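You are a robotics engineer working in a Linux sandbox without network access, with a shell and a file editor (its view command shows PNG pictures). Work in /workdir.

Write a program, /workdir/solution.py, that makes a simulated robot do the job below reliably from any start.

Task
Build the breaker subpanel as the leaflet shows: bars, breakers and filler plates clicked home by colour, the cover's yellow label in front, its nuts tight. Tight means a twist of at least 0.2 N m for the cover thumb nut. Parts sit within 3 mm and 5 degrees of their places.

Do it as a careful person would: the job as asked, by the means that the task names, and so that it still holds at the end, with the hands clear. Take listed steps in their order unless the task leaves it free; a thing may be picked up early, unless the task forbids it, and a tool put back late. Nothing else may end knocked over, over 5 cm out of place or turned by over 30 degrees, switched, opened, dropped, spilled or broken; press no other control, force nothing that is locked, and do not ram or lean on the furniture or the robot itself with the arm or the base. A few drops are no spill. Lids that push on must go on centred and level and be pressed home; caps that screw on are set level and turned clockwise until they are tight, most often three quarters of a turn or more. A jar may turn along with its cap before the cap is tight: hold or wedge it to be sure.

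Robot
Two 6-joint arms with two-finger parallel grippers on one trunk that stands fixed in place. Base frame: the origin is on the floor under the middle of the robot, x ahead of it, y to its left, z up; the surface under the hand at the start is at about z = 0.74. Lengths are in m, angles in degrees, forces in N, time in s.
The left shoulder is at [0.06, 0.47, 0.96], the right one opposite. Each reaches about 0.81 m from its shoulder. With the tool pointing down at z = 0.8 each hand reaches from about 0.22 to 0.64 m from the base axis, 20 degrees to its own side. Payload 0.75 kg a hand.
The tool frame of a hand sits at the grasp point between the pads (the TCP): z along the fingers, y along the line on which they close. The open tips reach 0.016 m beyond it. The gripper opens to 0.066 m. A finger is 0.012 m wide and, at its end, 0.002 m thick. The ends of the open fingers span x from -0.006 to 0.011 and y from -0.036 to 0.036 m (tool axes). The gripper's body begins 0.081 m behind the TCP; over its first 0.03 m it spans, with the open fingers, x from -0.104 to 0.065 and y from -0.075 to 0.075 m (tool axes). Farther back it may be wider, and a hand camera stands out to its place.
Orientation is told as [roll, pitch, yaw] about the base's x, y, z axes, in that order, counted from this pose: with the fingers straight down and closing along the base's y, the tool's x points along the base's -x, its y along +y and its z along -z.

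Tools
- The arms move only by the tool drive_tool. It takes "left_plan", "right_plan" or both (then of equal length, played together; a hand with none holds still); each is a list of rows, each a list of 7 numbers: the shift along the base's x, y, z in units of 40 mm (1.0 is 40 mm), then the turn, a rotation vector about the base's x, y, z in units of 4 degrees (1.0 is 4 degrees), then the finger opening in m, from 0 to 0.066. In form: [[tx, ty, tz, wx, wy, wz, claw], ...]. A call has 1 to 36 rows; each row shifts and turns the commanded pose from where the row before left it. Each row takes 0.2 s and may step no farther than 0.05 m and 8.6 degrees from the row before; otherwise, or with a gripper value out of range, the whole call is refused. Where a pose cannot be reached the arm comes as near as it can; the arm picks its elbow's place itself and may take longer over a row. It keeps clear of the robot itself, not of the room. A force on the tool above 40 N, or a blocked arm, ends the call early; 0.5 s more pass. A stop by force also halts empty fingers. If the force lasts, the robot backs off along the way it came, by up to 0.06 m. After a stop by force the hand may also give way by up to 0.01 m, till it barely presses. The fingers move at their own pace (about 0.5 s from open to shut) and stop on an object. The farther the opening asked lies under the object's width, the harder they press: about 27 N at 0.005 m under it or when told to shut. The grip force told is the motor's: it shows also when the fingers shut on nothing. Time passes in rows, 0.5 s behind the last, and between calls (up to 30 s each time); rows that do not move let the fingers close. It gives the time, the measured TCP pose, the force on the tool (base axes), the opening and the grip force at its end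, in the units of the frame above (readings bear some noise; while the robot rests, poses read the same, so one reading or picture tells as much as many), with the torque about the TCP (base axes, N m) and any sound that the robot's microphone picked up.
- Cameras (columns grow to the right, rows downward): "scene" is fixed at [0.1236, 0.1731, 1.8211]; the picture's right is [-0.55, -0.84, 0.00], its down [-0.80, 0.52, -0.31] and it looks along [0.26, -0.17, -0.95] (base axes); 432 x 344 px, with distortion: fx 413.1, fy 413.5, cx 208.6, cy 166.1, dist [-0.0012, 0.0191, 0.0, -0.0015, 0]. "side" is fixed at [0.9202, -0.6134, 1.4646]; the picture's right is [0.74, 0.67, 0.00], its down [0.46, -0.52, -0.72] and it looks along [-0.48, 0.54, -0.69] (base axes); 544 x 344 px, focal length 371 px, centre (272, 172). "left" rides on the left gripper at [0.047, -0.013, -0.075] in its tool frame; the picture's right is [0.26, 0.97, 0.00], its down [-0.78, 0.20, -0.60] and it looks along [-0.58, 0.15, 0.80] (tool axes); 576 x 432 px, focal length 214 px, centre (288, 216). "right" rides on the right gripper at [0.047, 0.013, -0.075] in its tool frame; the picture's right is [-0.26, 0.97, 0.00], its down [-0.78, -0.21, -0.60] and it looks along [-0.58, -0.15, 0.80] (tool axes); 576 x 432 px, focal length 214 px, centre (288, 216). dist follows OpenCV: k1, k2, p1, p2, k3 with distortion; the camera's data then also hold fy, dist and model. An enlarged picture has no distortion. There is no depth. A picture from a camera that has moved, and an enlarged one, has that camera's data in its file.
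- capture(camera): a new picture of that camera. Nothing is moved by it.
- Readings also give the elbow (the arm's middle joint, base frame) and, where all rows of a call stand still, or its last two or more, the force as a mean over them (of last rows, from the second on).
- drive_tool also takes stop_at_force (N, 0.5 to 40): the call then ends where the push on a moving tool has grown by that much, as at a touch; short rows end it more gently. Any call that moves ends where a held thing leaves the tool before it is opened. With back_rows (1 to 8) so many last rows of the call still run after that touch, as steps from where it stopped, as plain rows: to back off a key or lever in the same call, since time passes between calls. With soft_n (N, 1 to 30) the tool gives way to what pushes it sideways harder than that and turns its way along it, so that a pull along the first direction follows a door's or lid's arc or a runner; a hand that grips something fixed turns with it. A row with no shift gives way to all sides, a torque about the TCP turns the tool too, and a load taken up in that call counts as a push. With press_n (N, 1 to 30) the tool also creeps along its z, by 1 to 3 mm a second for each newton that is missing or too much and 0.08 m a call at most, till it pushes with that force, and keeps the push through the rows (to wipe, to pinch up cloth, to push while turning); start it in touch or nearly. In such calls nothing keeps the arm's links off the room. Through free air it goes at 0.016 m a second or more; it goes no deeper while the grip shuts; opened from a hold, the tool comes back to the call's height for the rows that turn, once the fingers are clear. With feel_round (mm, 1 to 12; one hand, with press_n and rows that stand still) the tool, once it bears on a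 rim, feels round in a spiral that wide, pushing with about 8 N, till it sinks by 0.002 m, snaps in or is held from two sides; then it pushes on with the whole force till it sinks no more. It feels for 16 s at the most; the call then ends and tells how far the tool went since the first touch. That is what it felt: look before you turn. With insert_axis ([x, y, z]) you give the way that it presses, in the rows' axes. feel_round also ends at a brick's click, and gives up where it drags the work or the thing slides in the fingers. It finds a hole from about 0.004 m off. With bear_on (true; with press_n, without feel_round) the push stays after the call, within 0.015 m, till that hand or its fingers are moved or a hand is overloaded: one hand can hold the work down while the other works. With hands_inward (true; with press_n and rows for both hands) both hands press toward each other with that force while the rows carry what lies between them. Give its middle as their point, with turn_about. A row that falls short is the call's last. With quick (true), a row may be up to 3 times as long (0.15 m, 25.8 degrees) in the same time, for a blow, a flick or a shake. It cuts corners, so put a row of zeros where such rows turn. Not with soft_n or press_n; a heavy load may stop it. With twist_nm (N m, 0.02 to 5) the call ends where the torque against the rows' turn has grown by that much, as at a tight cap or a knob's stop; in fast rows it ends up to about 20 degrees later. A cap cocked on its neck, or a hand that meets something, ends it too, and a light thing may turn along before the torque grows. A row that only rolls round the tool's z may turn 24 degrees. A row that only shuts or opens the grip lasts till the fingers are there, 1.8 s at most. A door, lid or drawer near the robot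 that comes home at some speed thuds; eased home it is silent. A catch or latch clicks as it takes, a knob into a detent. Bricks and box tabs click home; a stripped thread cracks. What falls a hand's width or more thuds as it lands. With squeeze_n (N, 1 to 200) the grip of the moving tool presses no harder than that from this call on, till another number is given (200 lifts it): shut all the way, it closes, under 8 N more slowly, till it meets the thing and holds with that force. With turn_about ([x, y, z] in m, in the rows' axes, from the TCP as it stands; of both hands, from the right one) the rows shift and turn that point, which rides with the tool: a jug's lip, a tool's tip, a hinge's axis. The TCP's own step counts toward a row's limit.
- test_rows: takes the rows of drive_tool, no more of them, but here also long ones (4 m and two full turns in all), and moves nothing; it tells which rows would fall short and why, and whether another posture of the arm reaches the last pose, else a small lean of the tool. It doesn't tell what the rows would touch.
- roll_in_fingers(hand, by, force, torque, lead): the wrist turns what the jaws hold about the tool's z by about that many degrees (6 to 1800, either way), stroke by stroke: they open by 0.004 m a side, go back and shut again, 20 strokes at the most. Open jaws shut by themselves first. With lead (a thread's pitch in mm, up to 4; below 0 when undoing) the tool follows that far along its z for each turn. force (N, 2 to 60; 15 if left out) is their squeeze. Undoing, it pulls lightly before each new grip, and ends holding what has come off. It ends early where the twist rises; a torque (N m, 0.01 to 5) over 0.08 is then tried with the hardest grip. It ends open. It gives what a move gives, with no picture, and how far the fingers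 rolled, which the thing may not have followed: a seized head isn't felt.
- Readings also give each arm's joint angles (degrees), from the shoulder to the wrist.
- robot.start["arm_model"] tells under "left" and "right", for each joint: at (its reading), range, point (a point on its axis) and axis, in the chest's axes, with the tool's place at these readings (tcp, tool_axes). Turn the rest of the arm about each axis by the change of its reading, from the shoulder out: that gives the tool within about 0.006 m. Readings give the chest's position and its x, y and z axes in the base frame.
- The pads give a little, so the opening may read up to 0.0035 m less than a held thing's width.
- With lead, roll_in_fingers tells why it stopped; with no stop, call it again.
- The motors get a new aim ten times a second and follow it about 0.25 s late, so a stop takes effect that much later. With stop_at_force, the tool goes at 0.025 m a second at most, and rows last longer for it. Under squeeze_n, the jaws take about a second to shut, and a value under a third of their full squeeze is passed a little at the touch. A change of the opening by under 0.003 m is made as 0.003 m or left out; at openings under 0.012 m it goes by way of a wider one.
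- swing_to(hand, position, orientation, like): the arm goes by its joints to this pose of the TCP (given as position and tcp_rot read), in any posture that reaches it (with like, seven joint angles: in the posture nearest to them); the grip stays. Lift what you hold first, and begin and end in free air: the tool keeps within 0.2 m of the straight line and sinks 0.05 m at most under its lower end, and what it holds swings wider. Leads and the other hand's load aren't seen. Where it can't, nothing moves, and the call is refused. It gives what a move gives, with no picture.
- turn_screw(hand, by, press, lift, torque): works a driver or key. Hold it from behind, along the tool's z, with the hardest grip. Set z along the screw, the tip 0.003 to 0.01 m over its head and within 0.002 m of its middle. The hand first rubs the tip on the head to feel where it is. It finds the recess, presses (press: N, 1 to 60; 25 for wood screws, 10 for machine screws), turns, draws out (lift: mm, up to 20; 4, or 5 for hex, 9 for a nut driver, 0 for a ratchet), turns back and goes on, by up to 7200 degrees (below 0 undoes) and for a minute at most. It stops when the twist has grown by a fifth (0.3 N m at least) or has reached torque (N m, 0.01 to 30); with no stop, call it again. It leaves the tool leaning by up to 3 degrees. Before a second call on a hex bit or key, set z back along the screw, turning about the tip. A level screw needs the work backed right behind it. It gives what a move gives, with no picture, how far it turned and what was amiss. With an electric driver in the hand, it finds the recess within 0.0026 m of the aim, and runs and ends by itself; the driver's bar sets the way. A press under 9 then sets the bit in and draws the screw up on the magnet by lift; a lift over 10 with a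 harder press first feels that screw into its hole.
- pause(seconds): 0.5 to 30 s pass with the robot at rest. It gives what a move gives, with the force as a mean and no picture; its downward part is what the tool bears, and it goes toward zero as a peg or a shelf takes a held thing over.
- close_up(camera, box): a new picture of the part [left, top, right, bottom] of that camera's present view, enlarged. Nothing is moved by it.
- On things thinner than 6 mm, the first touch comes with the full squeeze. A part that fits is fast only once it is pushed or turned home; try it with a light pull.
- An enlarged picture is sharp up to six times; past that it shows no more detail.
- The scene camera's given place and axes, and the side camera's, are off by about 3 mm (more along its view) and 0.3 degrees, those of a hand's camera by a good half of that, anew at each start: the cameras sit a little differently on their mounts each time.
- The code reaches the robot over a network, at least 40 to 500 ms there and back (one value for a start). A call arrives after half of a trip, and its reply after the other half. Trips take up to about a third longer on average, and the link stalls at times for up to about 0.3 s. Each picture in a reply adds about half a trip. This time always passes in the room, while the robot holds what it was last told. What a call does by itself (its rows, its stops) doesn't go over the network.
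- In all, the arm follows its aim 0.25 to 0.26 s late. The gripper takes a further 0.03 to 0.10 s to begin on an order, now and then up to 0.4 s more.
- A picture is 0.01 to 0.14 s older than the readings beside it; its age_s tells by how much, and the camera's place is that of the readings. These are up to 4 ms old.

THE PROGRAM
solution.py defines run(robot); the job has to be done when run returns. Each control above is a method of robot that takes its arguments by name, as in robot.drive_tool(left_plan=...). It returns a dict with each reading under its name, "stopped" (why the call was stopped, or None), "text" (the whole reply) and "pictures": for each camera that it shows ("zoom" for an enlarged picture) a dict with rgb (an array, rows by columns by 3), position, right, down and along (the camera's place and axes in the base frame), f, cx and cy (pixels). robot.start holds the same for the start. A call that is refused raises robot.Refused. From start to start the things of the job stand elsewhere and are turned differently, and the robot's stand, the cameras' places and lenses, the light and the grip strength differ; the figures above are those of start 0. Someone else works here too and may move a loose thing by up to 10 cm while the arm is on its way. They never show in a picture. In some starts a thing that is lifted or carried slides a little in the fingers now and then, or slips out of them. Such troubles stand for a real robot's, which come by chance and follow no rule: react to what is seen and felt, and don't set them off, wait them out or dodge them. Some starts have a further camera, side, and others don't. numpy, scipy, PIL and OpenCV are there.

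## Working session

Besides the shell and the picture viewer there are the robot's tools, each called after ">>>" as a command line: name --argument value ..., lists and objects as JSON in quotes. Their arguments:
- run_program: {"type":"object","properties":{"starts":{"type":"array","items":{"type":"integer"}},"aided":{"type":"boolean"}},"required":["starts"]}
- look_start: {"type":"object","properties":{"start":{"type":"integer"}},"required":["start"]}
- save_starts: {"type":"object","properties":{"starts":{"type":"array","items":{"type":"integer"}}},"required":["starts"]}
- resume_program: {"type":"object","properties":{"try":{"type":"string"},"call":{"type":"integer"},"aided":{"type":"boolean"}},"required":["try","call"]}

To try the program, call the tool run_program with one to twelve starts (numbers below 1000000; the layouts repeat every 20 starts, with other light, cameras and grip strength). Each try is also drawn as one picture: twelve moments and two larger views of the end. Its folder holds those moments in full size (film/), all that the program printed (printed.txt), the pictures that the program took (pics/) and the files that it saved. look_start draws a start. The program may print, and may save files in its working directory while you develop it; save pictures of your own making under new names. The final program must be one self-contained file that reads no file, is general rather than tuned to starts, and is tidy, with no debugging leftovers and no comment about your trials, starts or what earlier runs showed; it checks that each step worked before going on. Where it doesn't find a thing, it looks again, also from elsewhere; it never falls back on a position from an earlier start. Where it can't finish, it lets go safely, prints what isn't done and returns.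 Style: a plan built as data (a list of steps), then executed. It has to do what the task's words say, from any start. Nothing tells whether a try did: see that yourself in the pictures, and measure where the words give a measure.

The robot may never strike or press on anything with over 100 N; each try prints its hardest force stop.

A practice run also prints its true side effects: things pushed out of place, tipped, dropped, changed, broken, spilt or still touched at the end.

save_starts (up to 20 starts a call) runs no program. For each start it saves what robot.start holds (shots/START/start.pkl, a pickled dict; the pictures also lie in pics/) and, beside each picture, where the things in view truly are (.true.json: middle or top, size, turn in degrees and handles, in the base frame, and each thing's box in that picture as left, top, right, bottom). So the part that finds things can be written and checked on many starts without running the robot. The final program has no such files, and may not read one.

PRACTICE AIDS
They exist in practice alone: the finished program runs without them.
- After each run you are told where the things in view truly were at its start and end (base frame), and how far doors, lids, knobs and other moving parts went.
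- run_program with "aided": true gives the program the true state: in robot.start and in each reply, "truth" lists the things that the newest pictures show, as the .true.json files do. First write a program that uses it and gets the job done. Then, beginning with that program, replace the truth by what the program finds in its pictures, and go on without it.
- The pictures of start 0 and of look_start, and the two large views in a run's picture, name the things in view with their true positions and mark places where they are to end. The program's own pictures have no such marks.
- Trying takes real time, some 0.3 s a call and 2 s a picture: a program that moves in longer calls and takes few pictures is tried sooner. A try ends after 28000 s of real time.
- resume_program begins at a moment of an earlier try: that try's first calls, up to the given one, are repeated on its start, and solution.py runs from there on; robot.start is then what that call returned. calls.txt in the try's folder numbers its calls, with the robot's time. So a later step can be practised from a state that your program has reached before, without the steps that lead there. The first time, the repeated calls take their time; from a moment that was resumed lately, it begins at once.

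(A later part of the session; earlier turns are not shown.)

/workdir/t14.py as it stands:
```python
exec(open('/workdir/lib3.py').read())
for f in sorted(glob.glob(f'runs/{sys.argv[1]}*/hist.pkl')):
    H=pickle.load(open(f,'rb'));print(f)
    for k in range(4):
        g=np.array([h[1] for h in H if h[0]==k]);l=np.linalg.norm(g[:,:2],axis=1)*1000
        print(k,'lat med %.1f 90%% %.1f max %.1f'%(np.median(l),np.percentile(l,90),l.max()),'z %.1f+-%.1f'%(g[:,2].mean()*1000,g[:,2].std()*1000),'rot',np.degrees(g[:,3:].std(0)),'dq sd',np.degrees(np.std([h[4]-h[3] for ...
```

>>> run_program --starts '[3,23,43,63]'

```text
start 3: the program ran to its end; ended at 172 s after 89 calls; force stops 0; side effects: none; picture: runs/016_start3/film.png
truly, at the start (base frame, m): panel cover middle [0.535, -0.315, 0.773], turned -90.0 degrees; twenty amp breaker middle [0.498, 0.25, 0.786], turned -90.0 degrees; twenty amp breaker middle [0.61, 0.31, 0.786], turned -90.0 degrees; thirty amp breaker middle [0.386, 0.37, 0.786], turned -90.0 degrees; fifteen amp breaker middle [0.61, 0.19, 0.786], turned -90.0 degrees; fifteen amp breaker middle [0.61, 0.37, 0.786], turned -90.0 degrees; twenty amp breaker middle [0.386, 0.31, 0.786], turned -90.0 degrees; fifteen amp breaker middle [0.498, 0.31, 0.786], turned -90.0 degrees; thirty amp breaker middle [0.61, 0.25, 0.786], turned -90.0 degrees; twenty amp breaker middle [0.498, 0.37, 0.786], turned -90.0 degrees; fifteen amp breaker middle [0.498, 0.19, 0.786], turned -90.0 degrees; main breaker middle [0.386, 0.232, 0.786], turned -90.0 degrees; neutral bar middle [0.37, 0.105, 0.76], turned 0.0 degrees; ground bar middle [0.37, -0.04, 0.76], turned 0.0 degrees; cover thumb nut middle [0.367, -0.155, 0.759], turned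 -90.0 degrees; cover thumb nut middle [0.367, -0.213, 0.759], turned -90.0 degrees
truly, at the end (base frame, m): panel cover middle [0.535, -0.315, 0.773], turned -90.0 degrees; twenty amp breaker middle [0.498, 0.25, 0.786], turned -90.0 degrees; twenty amp breaker middle [0.61, 0.31, 0.786], turned -90.0 degrees; thirty amp breaker middle [0.386, 0.37, 0.786], turned -90.0 degrees; fifteen amp breaker middle [0.61, 0.19, 0.786], turned -90.0 degrees; fifteen amp breaker middle [0.61, 0.37, 0.786], turned -90.0 degrees; twenty amp breaker middle [0.386, 0.31, 0.786], turned -90.0 degrees; fifteen amp breaker middle [0.498, 0.31, 0.786], turned -90.0 degrees; thirty amp breaker middle [0.61, 0.25, 0.786], turned -90.0 degrees; twenty amp breaker middle [0.498, 0.37, 0.786], turned -90.0 degrees; fifteen amp breaker middle [0.498, 0.19, 0.786], turned -90.0 degrees; main breaker middle [0.386, 0.232, 0.786], turned -90.0 degrees; neutral bar middle [0.37, 0.105, 0.76], turned 0.0 degrees; ground bar middle [0.37, -0.04, 0.76], turned 0.0 degrees; cover thumb nut middle [0.367, -0.155, 0.759], turned -90.0 degrees; cover thumb nut middle [0.367, -0.213, 0.759], turned -90.0 degrees

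start 23: the program ran to its end; ended at 137 s after 89 calls; force stops 0; side effects: none; picture: runs/016_start23/film.png
truly, at the start (base frame, m): panel cover middle [0.535, -0.315, 0.773], turned -90.0 degrees; twenty amp breaker middle [0.498, 0.25, 0.786], turned -90.0 degrees; twenty amp breaker middle [0.61, 0.31, 0.786], turned -90.0 degrees; thirty amp breaker middle [0.386, 0.37, 0.786], turned -90.0 degrees; fifteen amp breaker middle [0.61, 0.19, 0.786], turned -90.0 degrees; fifteen amp breaker middle [0.61, 0.37, 0.786], turned -90.0 degrees; twenty amp breaker middle [0.386, 0.31, 0.786], turned -90.0 degrees; fifteen amp breaker middle [0.498, 0.31, 0.786], turned -90.0 degrees; thirty amp breaker middle [0.61, 0.25, 0.786], turned -90.0 degrees; twenty amp breaker middle [0.498, 0.37, 0.786], turned -90.0 degrees; fifteen amp breaker middle [0.498, 0.19, 0.786], turned -90.0 degrees; main breaker middle [0.386, 0.232, 0.786], turned -90.0 degrees; neutral bar middle [0.37, 0.105, 0.76], turned 0.0 degrees; ground bar middle [0.37, -0.04, 0.76], turned 0.0 degrees; cover thumb nut middle [0.367, -0.155, 0.759], turned -90.0 degrees; cover thumb nut middle [0.367, -0.213, 0.759], turned -90.0 degrees
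truly, at the end (base frame, m): panel cover middle [0.535, -0.315, 0.773], turned -90.0 degrees; twenty amp breaker middle [0.498, 0.25, 0.786], turned -90.0 degrees; twenty amp breaker middle [0.61, 0.31, 0.786], turned -90.0 degrees; thirty amp breaker middle [0.386, 0.37, 0.786], turned -90.0 degrees; fifteen amp breaker middle [0.61, 0.19, 0.786], turned -90.0 degrees; fifteen amp breaker middle [0.61, 0.37, 0.786], turned -90.0 degrees; twenty amp breaker middle [0.386, 0.31, 0.786], turned -90.0 degrees; fifteen amp breaker middle [0.498, 0.31, 0.786], turned -90.0 degrees; thirty amp breaker middle [0.61, 0.25, 0.786], turned -90.0 degrees; twenty amp breaker middle [0.498, 0.37, 0.786], turned -90.0 degrees; fifteen amp breaker middle [0.498, 0.19, 0.786], turned -90.0 degrees; main breaker middle [0.386, 0.232, 0.786], turned -90.0 degrees; neutral bar middle [0.37, 0.105, 0.76], turned 0.0 degrees; ground bar middle [0.37, -0.04, 0.76], turned 0.0 degrees; cover thumb nut middle [0.367, -0.155, 0.759], turned -90.0 degrees; cover thumb nut middle [0.367, -0.213, 0.759], turned -90.0 degrees

start 43: the program ran to its end; ended at 146 s after 89 calls; force stops 0; side effects: none; picture: runs/016_start43/film.png
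truly, at the start (base frame, m): panel cover middle [0.535, -0.315, 0.773], turned -90.0 degrees; twenty amp breaker middle [0.498, 0.25, 0.786], turned -90.0 degrees; twenty amp breaker middle [0.61, 0.31, 0.786], turned -90.0 degrees; thirty amp breaker middle [0.386, 0.37, 0.786], turned -90.0 degrees; fifteen amp breaker middle [0.61, 0.19, 0.786], turned -90.0 degrees; fifteen amp breaker middle [0.61, 0.37, 0.786], turned -90.0 degrees; twenty amp breaker middle [0.386, 0.31, 0.786], turned -90.0 degrees; fifteen amp breaker middle [0.498, 0.31, 0.786], turned -90.0 degrees; thirty amp breaker middle [0.61, 0.25, 0.786], turned -90.0 degrees; twenty amp breaker middle [0.498, 0.37, 0.786], turned -90.0 degrees; fifteen amp breaker middle [0.498, 0.19, 0.786], turned -90.0 degrees; main breaker middle [0.386, 0.232, 0.786], turned -90.0 degrees; neutral bar middle [0.37, 0.105, 0.76], turned 0.0 degrees; ground bar middle [0.37, -0.04, 0.76], turned 0.0 degrees; cover thumb nut middle [0.367, -0.155, 0.759], turned -90.0 degrees; cover thumb nut middle [0.367, -0.213, 0.759], turned -90.0 degrees
truly, at the end (base frame, m): panel cover middle [0.535, -0.315, 0.773], turned -90.0 degrees; twenty amp breaker middle [0.498, 0.25, 0.786], turned -90.0 degrees; twenty amp breaker middle [0.61, 0.31, 0.786], turned -90.0 degrees; thirty amp breaker middle [0.386, 0.37, 0.786], turned -90.0 degrees; fifteen amp breaker middle [0.61, 0.19, 0.786], turned -90.0 degrees; fifteen amp breaker middle [0.61, 0.37, 0.786], turned -90.0 degrees; twenty amp breaker middle [0.386, 0.31, 0.786], turned -90.0 degrees; fifteen amp breaker middle [0.498, 0.31, 0.786], turned -90.0 degrees; thirty amp breaker middle [0.61, 0.25, 0.786], turned -90.0 degrees; twenty amp breaker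 middle [0.498, 0.37, 0.786], turned -90.0 degrees; fifteen amp breaker middle [0.498, 0.19, 0.786], turned -90.0 degrees; main breaker middle [0.386, 0.232, 0.786], turned -90.0 degrees; neutral bar middle [0.37, 0.105, 0.76], turned 0.0 degrees; ground bar middle [0.37, -0.04, 0.76], turned 0.0 degrees; cover thumb nut middle [0.367, -0.155, 0.759], turned -90.0 degrees; cover thumb nut middle [0.367, -0.213, 0.759], turned -90.0 degrees

start 63: the program ran to its end; ended at 174 s after 89 calls; force stops 0; side effects: none; picture: runs/016_start63/film.png
truly, at the start (base frame, m): panel cover middle [0.535, -0.315, 0.773], turned -90.0 degrees; twenty amp breaker middle [0.498, 0.25, 0.786], turned -90.0 degrees; twenty amp breaker middle [0.61, 0.31, 0.786], turned -90.0 degrees; thirty amp breaker middle [0.386, 0.37, 0.786], turned -90.0 degrees; fifteen amp breaker middle [0.61, 0.19, 0.786], turned -90.0 degrees; fifteen amp breaker middle [0.61, 0.37, 0.786], turned -90.0 degrees; twenty amp breaker middle [0.386, 0.31, 0.786], turned -90.0 degrees; fifteen amp breaker middle [0.498, 0.31, 0.786], turned -90.0 degrees; thirty amp breaker middle [0.61, 0.25, 0.786], turned -90.0 degrees; twenty amp breaker middle [0.498, 0.37, 0.786], turned -90.0 degrees; fifteen amp breaker middle [0.498, 0.19, 0.786], turned -90.0 degrees; main breaker middle [0.386, 0.232, 0.786], turned -90.0 degrees; neutral bar middle [0.37, 0.105, 0.76], turned 0.0 degrees; ground bar middle [0.37, -0.04, 0.76], turned 0.0 degrees; cover thumb nut middle [0.367, -0.155, 0.759], turned -90.0 degrees; cover thumb nut middle [0.367, -0.213, 0.759], turned -90.0 degrees
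truly, at the end (base frame, m): panel cover middle [0.535, -0.315, 0.773], turned -90.0 degrees; twenty amp breaker middle [0.498, 0.25, 0.786], turned -90.0 degrees; twenty amp breaker middle [0.61, 0.31, 0.786], turned -90.0 degrees; thirty amp breaker middle [0.386, 0.37, 0.786], turned -90.0 degrees; fifteen amp breaker middle [0.61, 0.19, 0.786], turned -90.0 degrees; fifteen amp breaker middle [0.61, 0.37, 0.786], turned -90.0 degrees; twenty amp breaker middle [0.386, 0.31, 0.786], turned -90.0 degrees; fifteen amp breaker middle [0.498, 0.31, 0.786], turned -90.0 degrees; thirty amp breaker middle [0.61, 0.25, 0.786], turned -90.0 degrees; twenty amp breaker middle [0.498, 0.37, 0.786], turned -90.0 degrees; fifteen amp breaker middle [0.498, 0.19, 0.786], turned -90.0 degrees; main breaker middle [0.386, 0.232, 0.786], turned -90.0 degrees; neutral bar middle [0.37, 0.105, 0.76], turned 0.0 degrees; ground bar middle [0.37, -0.04, 0.76], turned 0.0 degrees; cover thumb nut middle [0.367, -0.155, 0.759], turned -90.0 degrees; cover thumb nut middle [0.367, -0.213, 0.759], turned -90.0 degrees
```

```bash
cd /workdir; python3 t14.py 016
```

```text
runs/016_start23/hist.pkl
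0 lat med 1.5 90% 2.2 max 3.5 z -1.7+-3.8 rot [0.67 0.73 0.31] dq sd [0.28 0.4  0.54 0.89 0.57 0.53] overshoot [ 0.01 -0.06  0.06  0.61  0.24 -0.07]
1 lat med 1.0 90% 1.6 max 1.7 z 0.7+-1.5 rot [0.3  0.19 0.15] dq sd [0.16 0.23 0.45 0.41 0.4  0.34] overshoot [-0.12 -0.08 -0.12 -0.03 -0.2   0.14]
2 lat med 0.7 90% 1.1 max 1.4 z 0.3+-0.9 rot [0.14 0.14 0.15] dq sd [0.06 0.14 0.33 0.21 0.32 0.18] overshoot [ 0.02 -0.18  0.3   0.03  0.22 -0.02]
3 lat med 0.7 90% 1.2 max 1.4 z -0.1+-1.0 rot [0.14 0.14 0.19] dq sd [0.05 0.13 0.32 0.32 0.3  0.31] overshoot [-0.02 -0.1   0.19  0.09  0.14  0.12]
runs/016_start3/hist.pkl
0 lat med 2.4 90% 4.0 max 5.3 z 0.7+-3.6 rot [0.75 0.7  0.33] dq sd [0.29 0.43 0.67 0.91 0.68 0.59] overshoot [ 0.03  0.01  0.4   0.56  0.4  -0.14]
1 lat med 1.2 90% 2.2 max 2.6 z -0.7+-2.3 rot [0.37 0.28 0.22] dq sd [0.12 0.25 0.38 0.49 0.41 0.44] overshoot [-0.05 -0.12  0.23 -0.06  0.08  0.18]
2 lat med 1.1 90% 2.4 max 2.4 z -0.6+-1.9 rot [0.22 0.18 0.14] dq sd [0.07 0.23 0.38 0.26 0.29 0.31] overshoot [-0.02 -0.14  0.36  0.07  0.15  0.04]
3 lat med 0.8 90% 1.8 max 2.5 z -0.1+-1.0 rot [0.17 0.18 0.18] dq sd [0.08 0.14 0.31 0.24 0.32 0.36] overshoot [ 0.02 -0.04  0.14 -0.1   0.01 -0.14]
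runs/016_start43/hist.pkl
0 lat med 2.4 90% 3.6 max 4.8 z 0.4+-3.5 rot [0.75 0.71 0.35] dq sd [0.34 0.45 0.78 1.03 0.79 0.68] overshoot [ 0.09 -0.06  0.54  0.61  0.63  0.04]
1 lat med 1.4 90% 2.3 max 2.4 z -0.6+-1.8 rot [0.26 0.27 0.17] dq sd [0.15 0.21 0.35 0.47 0.33 0.45] overshoot [-0.04 -0.11  0.18 -0.07  0.05  0.06]
2 lat med 1.1 90% 1.6 max 1.7 z -0.1+-1.2 rot [0.19 0.18 0.14] dq sd [0.11 0.18 0.26 0.28 0.29 0.32] overshoot [ 0.02 -0.13  0.26  0.03  0.11 -0.01]
3 lat med 1.1 90% 1.9 max 2.5 z -0.2+-1.1 rot [0.23 0.18 0.2 ] dq sd [0.11 0.23 0.51 0.32 0.46 0.37] overshoot [ 0.05 -0.03  0.06 -0.02 -0.05  0.11]
runs/016_start63/hist.pkl
0 lat med 1.6 90% 2.8 max 3.4 z -1.7+-3.1 rot [0.6  0.69 0.29] dq sd [0.23 0.38 0.66 0.81 0.69 0.61] overshoot [ 0.02 -0.03  0.16  0.55  0.45  0.04]
1 lat med 1.1 90% 1.9 max 2.1 z 0.5+-1.2 rot [0.23 0.18 0.21] dq sd [0.13 0.24 0.38 0.38 0.29 0.43] overshoot [-0.09 -0.11 -0.07 -0.06 -0.09  0.06]
2 lat med 0.8 90% 1.2 max 1.8 z 0.2+-1.0 rot [0.13 0.19 0.23] dq sd [0.09 0.11 0.27 0.39 0.32 0.43] overshoot [-0.02 -0.09  0.18  0.02  0.08  0.1 ]
3 lat med 1.0 90% 1.4 max 2.0 z 0.5+-1.1 rot [0.15 0.16 0.18] dq sd [0.09 0.15 0.32 0.27 0.3  0.31] overshoot [-0.   -0.1   0.08  0.05 -0.06  0.09]
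```

```bash
cd /workdir && ls && wc -l src/*
```

```text
__pycache__
ba.py
ba1.pkl
ba2.pkl
cal15.pkl
cal16.pkl
cal19.pkl
cal3.pkl
dv.py
lib0.py
lib1.py
lib2.py
lib3.py
mont.py
o15.txt
o16.txt
o19.txt
o3.txt
pics
pm.py
pm2.py
runs
shots
solution.py
src
start0
survey.py
t1.py
t10.py
t11.py
t12.py
t13.py
t14.py
t2.py
t3.py
t4.py
t5.py
t6.py
t7.py
t8.py
t9.py
v
   73 src/a_head.py
   72 src/b_solids.py
  205 src/c_vision.py
   65 src/d_chain.py
   91 src/e_models.py
  172 src/g_hand.py
  678 total
```

```bash
cd /workdir && cat src/a_head.py src/b_solids.py src/c_vision.py
```

```text
"""Builds the breaker subpanel: bars, main breaker, two rows of breakers, cover, nuts and filler plates.

The arms' own readings are off by millimetres and degrees, so every fine move is steered by the hand's camera:
solid models of the box and of the parts are fitted to the edges in its pictures.
"""
import cv2
import numpy as np
from scipy.spatial.transform import Rotation

MM = 0.001
X, Y, Z = np.eye(3)


# ---------------------------------------------------------------- poses

def unit(v):
    v = np.asarray(v, float)
    return v / np.linalg.norm(v, axis=-1, keepdims=True)


def turn(axis, degrees):
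    return Rotation.from_rotvec(unit(axis) * np.radians(degrees)).as_matrix()


def pose(place=(0, 0, 0), axes=np.eye(3)):
    T = np.eye(4)
    T[:3, :3], T[:3, 3] = axes, place
    return T


def inv(T):
    return pose(-T[:3, :3].T @ T[:3, 3], T[:3, :3].T)


def apply(T, points):
    return np.asarray(points, float) @ T[:3, :3].T + T[:3, 3]


def shifted(T, by):
    return pose(by) @ T


def rotvec(R):
    return Rotation.from_matrix(R[:3, :3]).as_rotvec()


def nudged(T, twist, about=None):
    """T shifted by twist[:3] and turned by the rotation vector twist[3:] about a point (its origin if none)."""
    about = T[:3, 3] if about is None else about
    R = Rotation.from_rotvec(twist[3:]).as_matrix()
    return pose(about + twist[:3] - R @ about, R) @ T


def gap(A, B):
    """The twist that takes pose A to pose B."""
    return np.concatenate([B[:3, 3] - A[:3, 3], rotvec(B[:3, :3] @ A[:3, :3].T)])


def between(A, B, share):
    return nudged(A, gap(A, B) * share)


def degrees_apart(a, b):
    return np.degrees(np.arccos(np.clip(unit(a) @ unit(b), -1, 1)))


def heading(v):
    return np.degrees(np.arctan2(v[1], v[0]))


def wrapped(angle, period=360):
    return (angle + period / 2) % period - period / 2


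# ---------------------------------------------------------------- solid models

SIDES = 16


class Solid:
    """A convex body between two polygons with as many corners (in mm). Smooth ones have no creases at their sides."""

    def __init__(self, low, high, colour, smooth=False, trusted=True):
        n = len(low)
        self.corners = np.vstack([low, high]) * MM
        faces = [list(range(n)), list(range(n, 2 * n))] + [[i, (i + 1) % n, n + (i + 1) % n, n + i] for i in range(n)]
        planes = []
        for face in faces:
            ring = self.corners[face]
            normal = unit(np.cross(ring - ring.mean(0), np.roll(ring, -1, 0) - ring.mean(0)).sum(0))
            normal *= np.sign(normal @ (ring.mean(0) - self.corners.mean(0)))
            planes.append([*normal, (ring @ normal).max()])
        self.planes = np.array(planes)
        self.edges = np.array([e for i in range(n) for e in (
            (i, (i + 1) % n, 0, 2 + i, 0), (n + i, n + (i + 1) % n, 1, 2 + i, 0),
            (i, n + i, 2 + (i - 1) % n, 2 + i, int(smooth)))])
        self.colour, self.trusted = np.array(colour, float), trusted


def prism(outline, axis, span, colour, **kind):
    """An outline in the two other axes, drawn out along the given axis."""
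    return Solid(*[np.insert(np.array(outline, float), axis, end, axis=1) for end in span], colour, **kind)


def block(xs, ys, zs, colour, **kind):
    return prism([(xs[0], ys[0]), (xs[1], ys[0]), (xs[1], ys[1]), (xs[0], ys[1])], 2, zs, colour, **kind)


def disc(middle, radius, zs, colour, axis=2, sides=SIDES, **kind):
    a = np.arange(sides) * 2 * np.pi / sides
    radius = radius * 2 / (1 + np.cos(np.pi / sides))
    return prism(np.stack([np.cos(a), np.sin(a)], 1) * radius + middle, axis, zs, colour, smooth=True, **kind)


def around(middle, size):
    return middle - size / 2, middle + size / 2


def cast(eye, rays, solids):
    """For rays from one eye: depth, colour and normal of the first of the (solid, pose) pairs that each one meets."""
    depth = np.full(len(rays), np.inf)
    colour, normal = np.zeros((len(rays), 3)), np.zeros((len(rays), 3))
    ahead = unit(rays)
    for solid, T in solids:
        corners = apply(T, solid.corners) - eye
        middle = corners.mean(0)
        size = ((corners - middle) ** 2).sum(1).max()
        near = np.flatnonzero(middle @ middle - np.maximum(ahead @ middle, 0) ** 2 <= size)
        if not len(near):
            continue
        normals = solid.planes[:, :3] @ T[:3, :3].T
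        rate = rays[near] @ normals.T
        rate[np.abs(rate) < 1e-12] = 1e-12
        t = (solid.planes[:, 3] + normals @ (T[:3, 3] - eye)) / rate
        entries = np.where(rate < 0, t, -np.inf)
        entry = entries.max(1)
        hit = (entry <= np.where(rate > 0, t, np.inf).min(1)) & (entry > 0) & (entry < depth[near])
        which = near[hit]
        depth[which], colour[which], normal[which] = entry[hit], solid.colour, normals[entries[hit].argmax(1)]
    return depth, colour, normal


def placed(solids, T):
    return [(solid, T) for solid in solids]


# ---------------------------------------------------------------- fitting models to pictures

class View:
    """A picture with its camera: `frame` has the picture's right, down and along as its axes."""

    def __init__(self, picture, correction=np.eye(4)):
        self.rgb = np.asarray(picture["rgb"])
        self.image = cv2.GaussianBlur(self.rgb.astype(np.float32), (0, 0), 0.7)
        u, _, vt = np.linalg.svd(np.stack([picture["right"], picture["down"], picture["along"]], 1))
        self.told = pose(picture["position"], u @ vt)
        self.frame = correction @ self.told
        self.f, self.centre = picture["f"], np.array([picture["cx"], picture["cy"]])
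        self.size = np.array(self.rgb.shape[1::-1])

    @property
    def eye(self):
        return self.frame[:3, 3]

    def project(self, points):
        p = apply(inv(self.frame), points)
        return self.centre + self.f * p[..., :2] / np.maximum(p[..., 2:], 1e-3)

    def depth(self, points):
        return (points - self.eye) @ self.frame[:3, 2]

    def rays(self, pixels):
        flat = (pixels - self.centre) / self.f
        return np.concatenate([flat, np.ones_like(flat[..., :1])], -1) @ self.frame[:3, :3].T

    def on_level(self, pixels, z):
        rays = self.rays(np.asarray(pixels, float))
        return self.eye + rays * (z - self.eye[2]) / rays[..., 2:]

    def shows(self, pixels, margin=0):
        return ((pixels > margin) & (pixels < self.size - margin)).all(-1)

    def colours(self, pixels):
        at = (np.atleast_2d(pixels) - 0.5).astype(np.float32)
        at = at.reshape(len(at), -1, 2)
        seen = cv2.remap(self.image, at[..., 0], at[..., 1], cv2.INTER_LINEAR, borderMode=cv2.BORDER_REPLICATE)
        return seen.reshape(*np.shape(pixels)[:-1], 3)


def expected_colours(view, pixels, solids):
    """What the models should look like at these pixels, and how deep they lie there."""
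    depth, colour, normal = cast(view.eye, view.rays(pixels), solids)
    colour = colour * (0.6 + 0.4 * np.clip(normal[:, 2:], 0, 1) ** 2)
    colour[~np.isfinite(depth)] = WOOD
    return depth, colour


class Outline:
    """Points along those edges of a body that a view should show, each with the colour step across it."""

    def __init__(self, view, solids, T, others=(), spacing=6.0):
        self.view = view
        eye = apply(inv(T), view.eye)
        ends, source = [], []
        for s, solid in enumerate(solids):
            front = solid.planes[:, :3] @ eye > solid.planes[:, 3]
            a, b, smooth = front[solid.edges[:, 2]], front[solid.edges[:, 3]], solid.edges[:, 4] > 0
            pairs = solid.edges[np.where(smooth, a ^ b, a | b) & solid.trusted, :2]
            ends.append(solid.corners[pairs])
            source.append(np.insert(pairs, 0, s, axis=1))
        ends, source = np.vstack(ends), np.vstack(source)
        nearest = np.maximum(view.depth(apply(T, ends)).min(1), 0.06)
        length = np.linalg.norm(ends[:, 1] - ends[:, 0], axis=1) * view.f / nearest
        counts = np.where(length > 2, np.maximum(length // spacing, 1), 0).astype(int)
        edge = np.repeat(np.arange(len(ends)), counts)
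        share = (np.arange(len(edge)) - np.repeat(np.cumsum(counts) - counts, counts) + 0.5) / counts[edge]
        way = ends[edge, 1] - ends[edge, 0]
        local = ends[edge, 0] + way * share[:, None]
        points = apply(T, local)
        pixels, depth = view.project(points), view.depth(points)
        tangent = view.project(apply(T, local + unit(way) * 1e-4)) - pixels
        keep = view.shows(pixels, 3) & (depth > 0.02) & (np.linalg.norm(tangent, axis=1) * depth / view.f > 2e-5)
        pixels, depth, tangent = pixels[keep], depth[keep], unit(tangent[keep])
        normal = tangent @ [[0, 1], [-1, 0]]
        probes = pixels + np.array([-0.8, -0.02, 0.02, 0.8])[:, None, None] * normal
        deep, colour = expected_colours(view, probes.reshape(-1, 2), placed(solids, T) + list(others))
        deep, colour = deep.reshape(4, -1), colour.reshape(4, -1, 3)
        step = colour[3] - colour[0]
        contrast = np.linalg.norm(step, axis=1) / (np.linalg.norm(colour[0] + colour[3], axis=1) / 2 + 40)
        good = (deep[1:3].min(0) > depth - 0.3 * MM) & (deep[[0, 3]].min(0) > depth - 8 * MM) & (contrast > 0.12)
        good &= np.abs(colour[1] - colour[2]).sum(1) > 1
        self.local, self.source, self.share = local[keep][good], source[edge][keep][good], share[keep][good]
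        self.pixels, self.normal, self.tangent = pixels[good], normal[good], tangent[good]
        self.step, self.contrast = unit(step[good]), np.minimum(contrast[good], 0.7)

    def __len__(self):
        return len(self.pixels)

    def search(self, reach):
        """Looks across each point, up to `reach` pixels either way, for colour steps of the expected kind."""
        self.reach = reach = int(np.ceil(reach)) + 1
        offsets = np.arange(-reach - 1, reach + 2)
        line = self.pixels[:, None] + offsets[:, None] * self.normal[:, None]
        profile = sum(self.view.colours(line + k * self.tangent[:, None]) for k in (-1.5, 0, 1.5)) / 3
        rise = profile[:, 2:] - profile[:, :-2]
        along = np.einsum("nsc,nc->ns", rise, self.step)
        likeness = np.clip(along / (np.linalg.norm(rise, axis=2) + 1e-6), 0, 1) ** 2
        level = np.linalg.norm(profile[:, 1:-1], axis=2) + 40
        self.score = np.tanh(np.maximum(along / level - 0.015, 0) / (0.35 * self.contrast[:, None])) * likeness
        self.score *= self.view.shows(line[:, 1:-1], 1)
        a, b, c = along[:, :-2], along[:, 1:-1], along[:, 2:]
        strength = np.where((b > a) & (b >= c), self.score[:, 1:-1], 0)
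        where = offsets[2:-2] + np.clip(0.5 * (a - c) / np.minimum(a - 2 * b + c, -1e-6), -0.5, 0.5)
        best = np.argsort(-strength, 1)[:, :4]
        self.found, self.strength = np.take_along_axis(where, best, 1), np.take_along_axis(strength, best, 1)

    def across(self, points):
        return ((self.view.project(points) - self.pixels) * self.normal).sum(-1)

    def support(self, poses, blur):
        """How well the found steps bear out each of these poses of the body."""
        score = cv2.GaussianBlur(self.score.astype(np.float32), (2 * int(2 * blur) + 1, 1), blur)
        points = np.einsum("kij,nj->kni", poses[:, :3, :3], self.local) + poses[:, None, :3, 3]
        index = np.rint(self.across(points)).astype(int) + self.reach
        inside = (index >= 0) & (index < score.shape[1])
        return (score[np.arange(len(self)), np.where(inside, index, 0)] * inside) @ self.contrast

    def match(self, points, width):
        """For each point: how far its likeliest step lies off (pixels), and the weight that this deserves."""
        off = self.found - self.across(points)[:, None]
        belief = self.strength * np.exp(-0.5 * (off / width) ** 2)
        total = belief.sum(1)
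        return (belief * off).sum(1) / (total + 1e-9), total / (total + 0.25) * self.contrast / 0.7

    def slopes(self, points, about):
        """How each point moves across its edge with a twist of the body about a point."""
        view = self.view
        p = apply(inv(view.frame), points)
        grad = np.column_stack([self.normal, -(self.normal * p[:, :2]).sum(1) / p[:, 2]]) * view.f / p[:, 2:]
        grad = grad @ view.frame[:3, :3].T
        return np.hstack([grad, np.cross(points - about, grad)])


class Fit:
    """The outcome of a fit: the pose, the share of the outline that was found, and the pose's covariance."""

    def __init__(self, T, share=0.0, count=0, covariance=np.eye(6), about=np.zeros(3)):
        self.T, self.share, self.count, self.covariance, self.about = T, share, count, covariance, about

    def doubt(self, point):
        """The standard deviation of where this point of the body lies."""
        J = np.hstack([np.eye(3), -np.cross(np.eye(3), point - self.about)])
        return np.sqrt(np.linalg.eigvalsh(J @ self.covariance @ J.T).max())


def freedom(shift, degrees, axes=np.eye(3)):
    """Twists (as columns) by which a pose may be off: shifts in mm along, and turns about, the given axes."""
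    spread = np.concatenate([np.broadcast_to(shift, 3) * MM, np.radians(np.broadcast_to(degrees, 3))])
    return np.kron(np.eye(2), axes[:3, :3]) * np.maximum(spread, 1e-7)


def fit(views, solids, T, free, others=(), about=None, spacing=6.0, draws=1500):
    """Fits the pose T of a body to the views. `free` tells how far it may be off (one standard deviation)."""
    about = T[:3, 3] if about is None else about
    state, covariance = np.zeros(6), np.eye(6)
    rng = np.random.default_rng(0)
    result = Fit(T)
    for stage in range(3):
        now = nudged(T, free @ state, about)
        outlines = [o for o in (Outline(v, solids, now, others, spacing) for v in views) if len(o)]
        if sum(map(len, outlines)) < 10:
            return result
        widths = (1.6, 1.2, 0.9, 0.7, 0.7)
        if stage == 0:
            spread = max(np.percentile(np.linalg.norm(o.slopes(apply(now, o.local), about) @ free, axis=1), 90)
                         for o in outlines)
            for o in outlines:
                o.search(np.clip(2.5 * spread, 5, 60))
            scale = 1.0
            while scale * spread > 2.0:
                trials = state + scale * np.vstack([np.zeros(6), rng.normal(size=(draws, 6))])
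                twists = trials @ free.T
                R = Rotation.from_rotvec(twists[:, 3:]).as_matrix()
                poses = np.tile(np.eye(4), (len(trials), 1, 1))
                poses[:, :3, :3] = R @ T[:3, :3]
                poses[:, :3, 3] = R @ (T[:3, 3] - about) + about + twists[:, :3]
                blur = max(1.0, 0.2 * scale * spread)
                merit = sum(o.support(poses, blur) for o in outlines) * np.exp(-0.004 * (trials ** 2).sum(1))
                state, scale = trials[merit.argmax()], scale * 0.4
            widths = (3.0, 2.4, 1.8, 1.4, 1.0)
        else:
            for o in outlines:
                o.search(6 if stage == 1 else 3)
            widths = (2.4,) * (stage == 1) * 2 + widths
        for width in widths:
            now = nudged(T, free @ state, about)
            H, g, found = np.eye(6), -state, 0.0
            for o in outlines:
                points = apply(now, o.local)
                off, weight = o.match(points, width)
                J = o.slopes(points, about) @ free
                found += weight.sum()
                weight = weight / (4 * width ** 2)
                H, g = H + J.T @ (J * weight[:, None]), g + J.T @ (weight * off)
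            covariance = np.linalg.inv(H)
            state = state + covariance @ g
        whole = sum(o.contrast.sum() / 0.7 for o in outlines)
        result = Fit(nudged(T, free @ state, about), found / (0.8 * whole), found, free @ covariance @ free.T, about)
    return result
```

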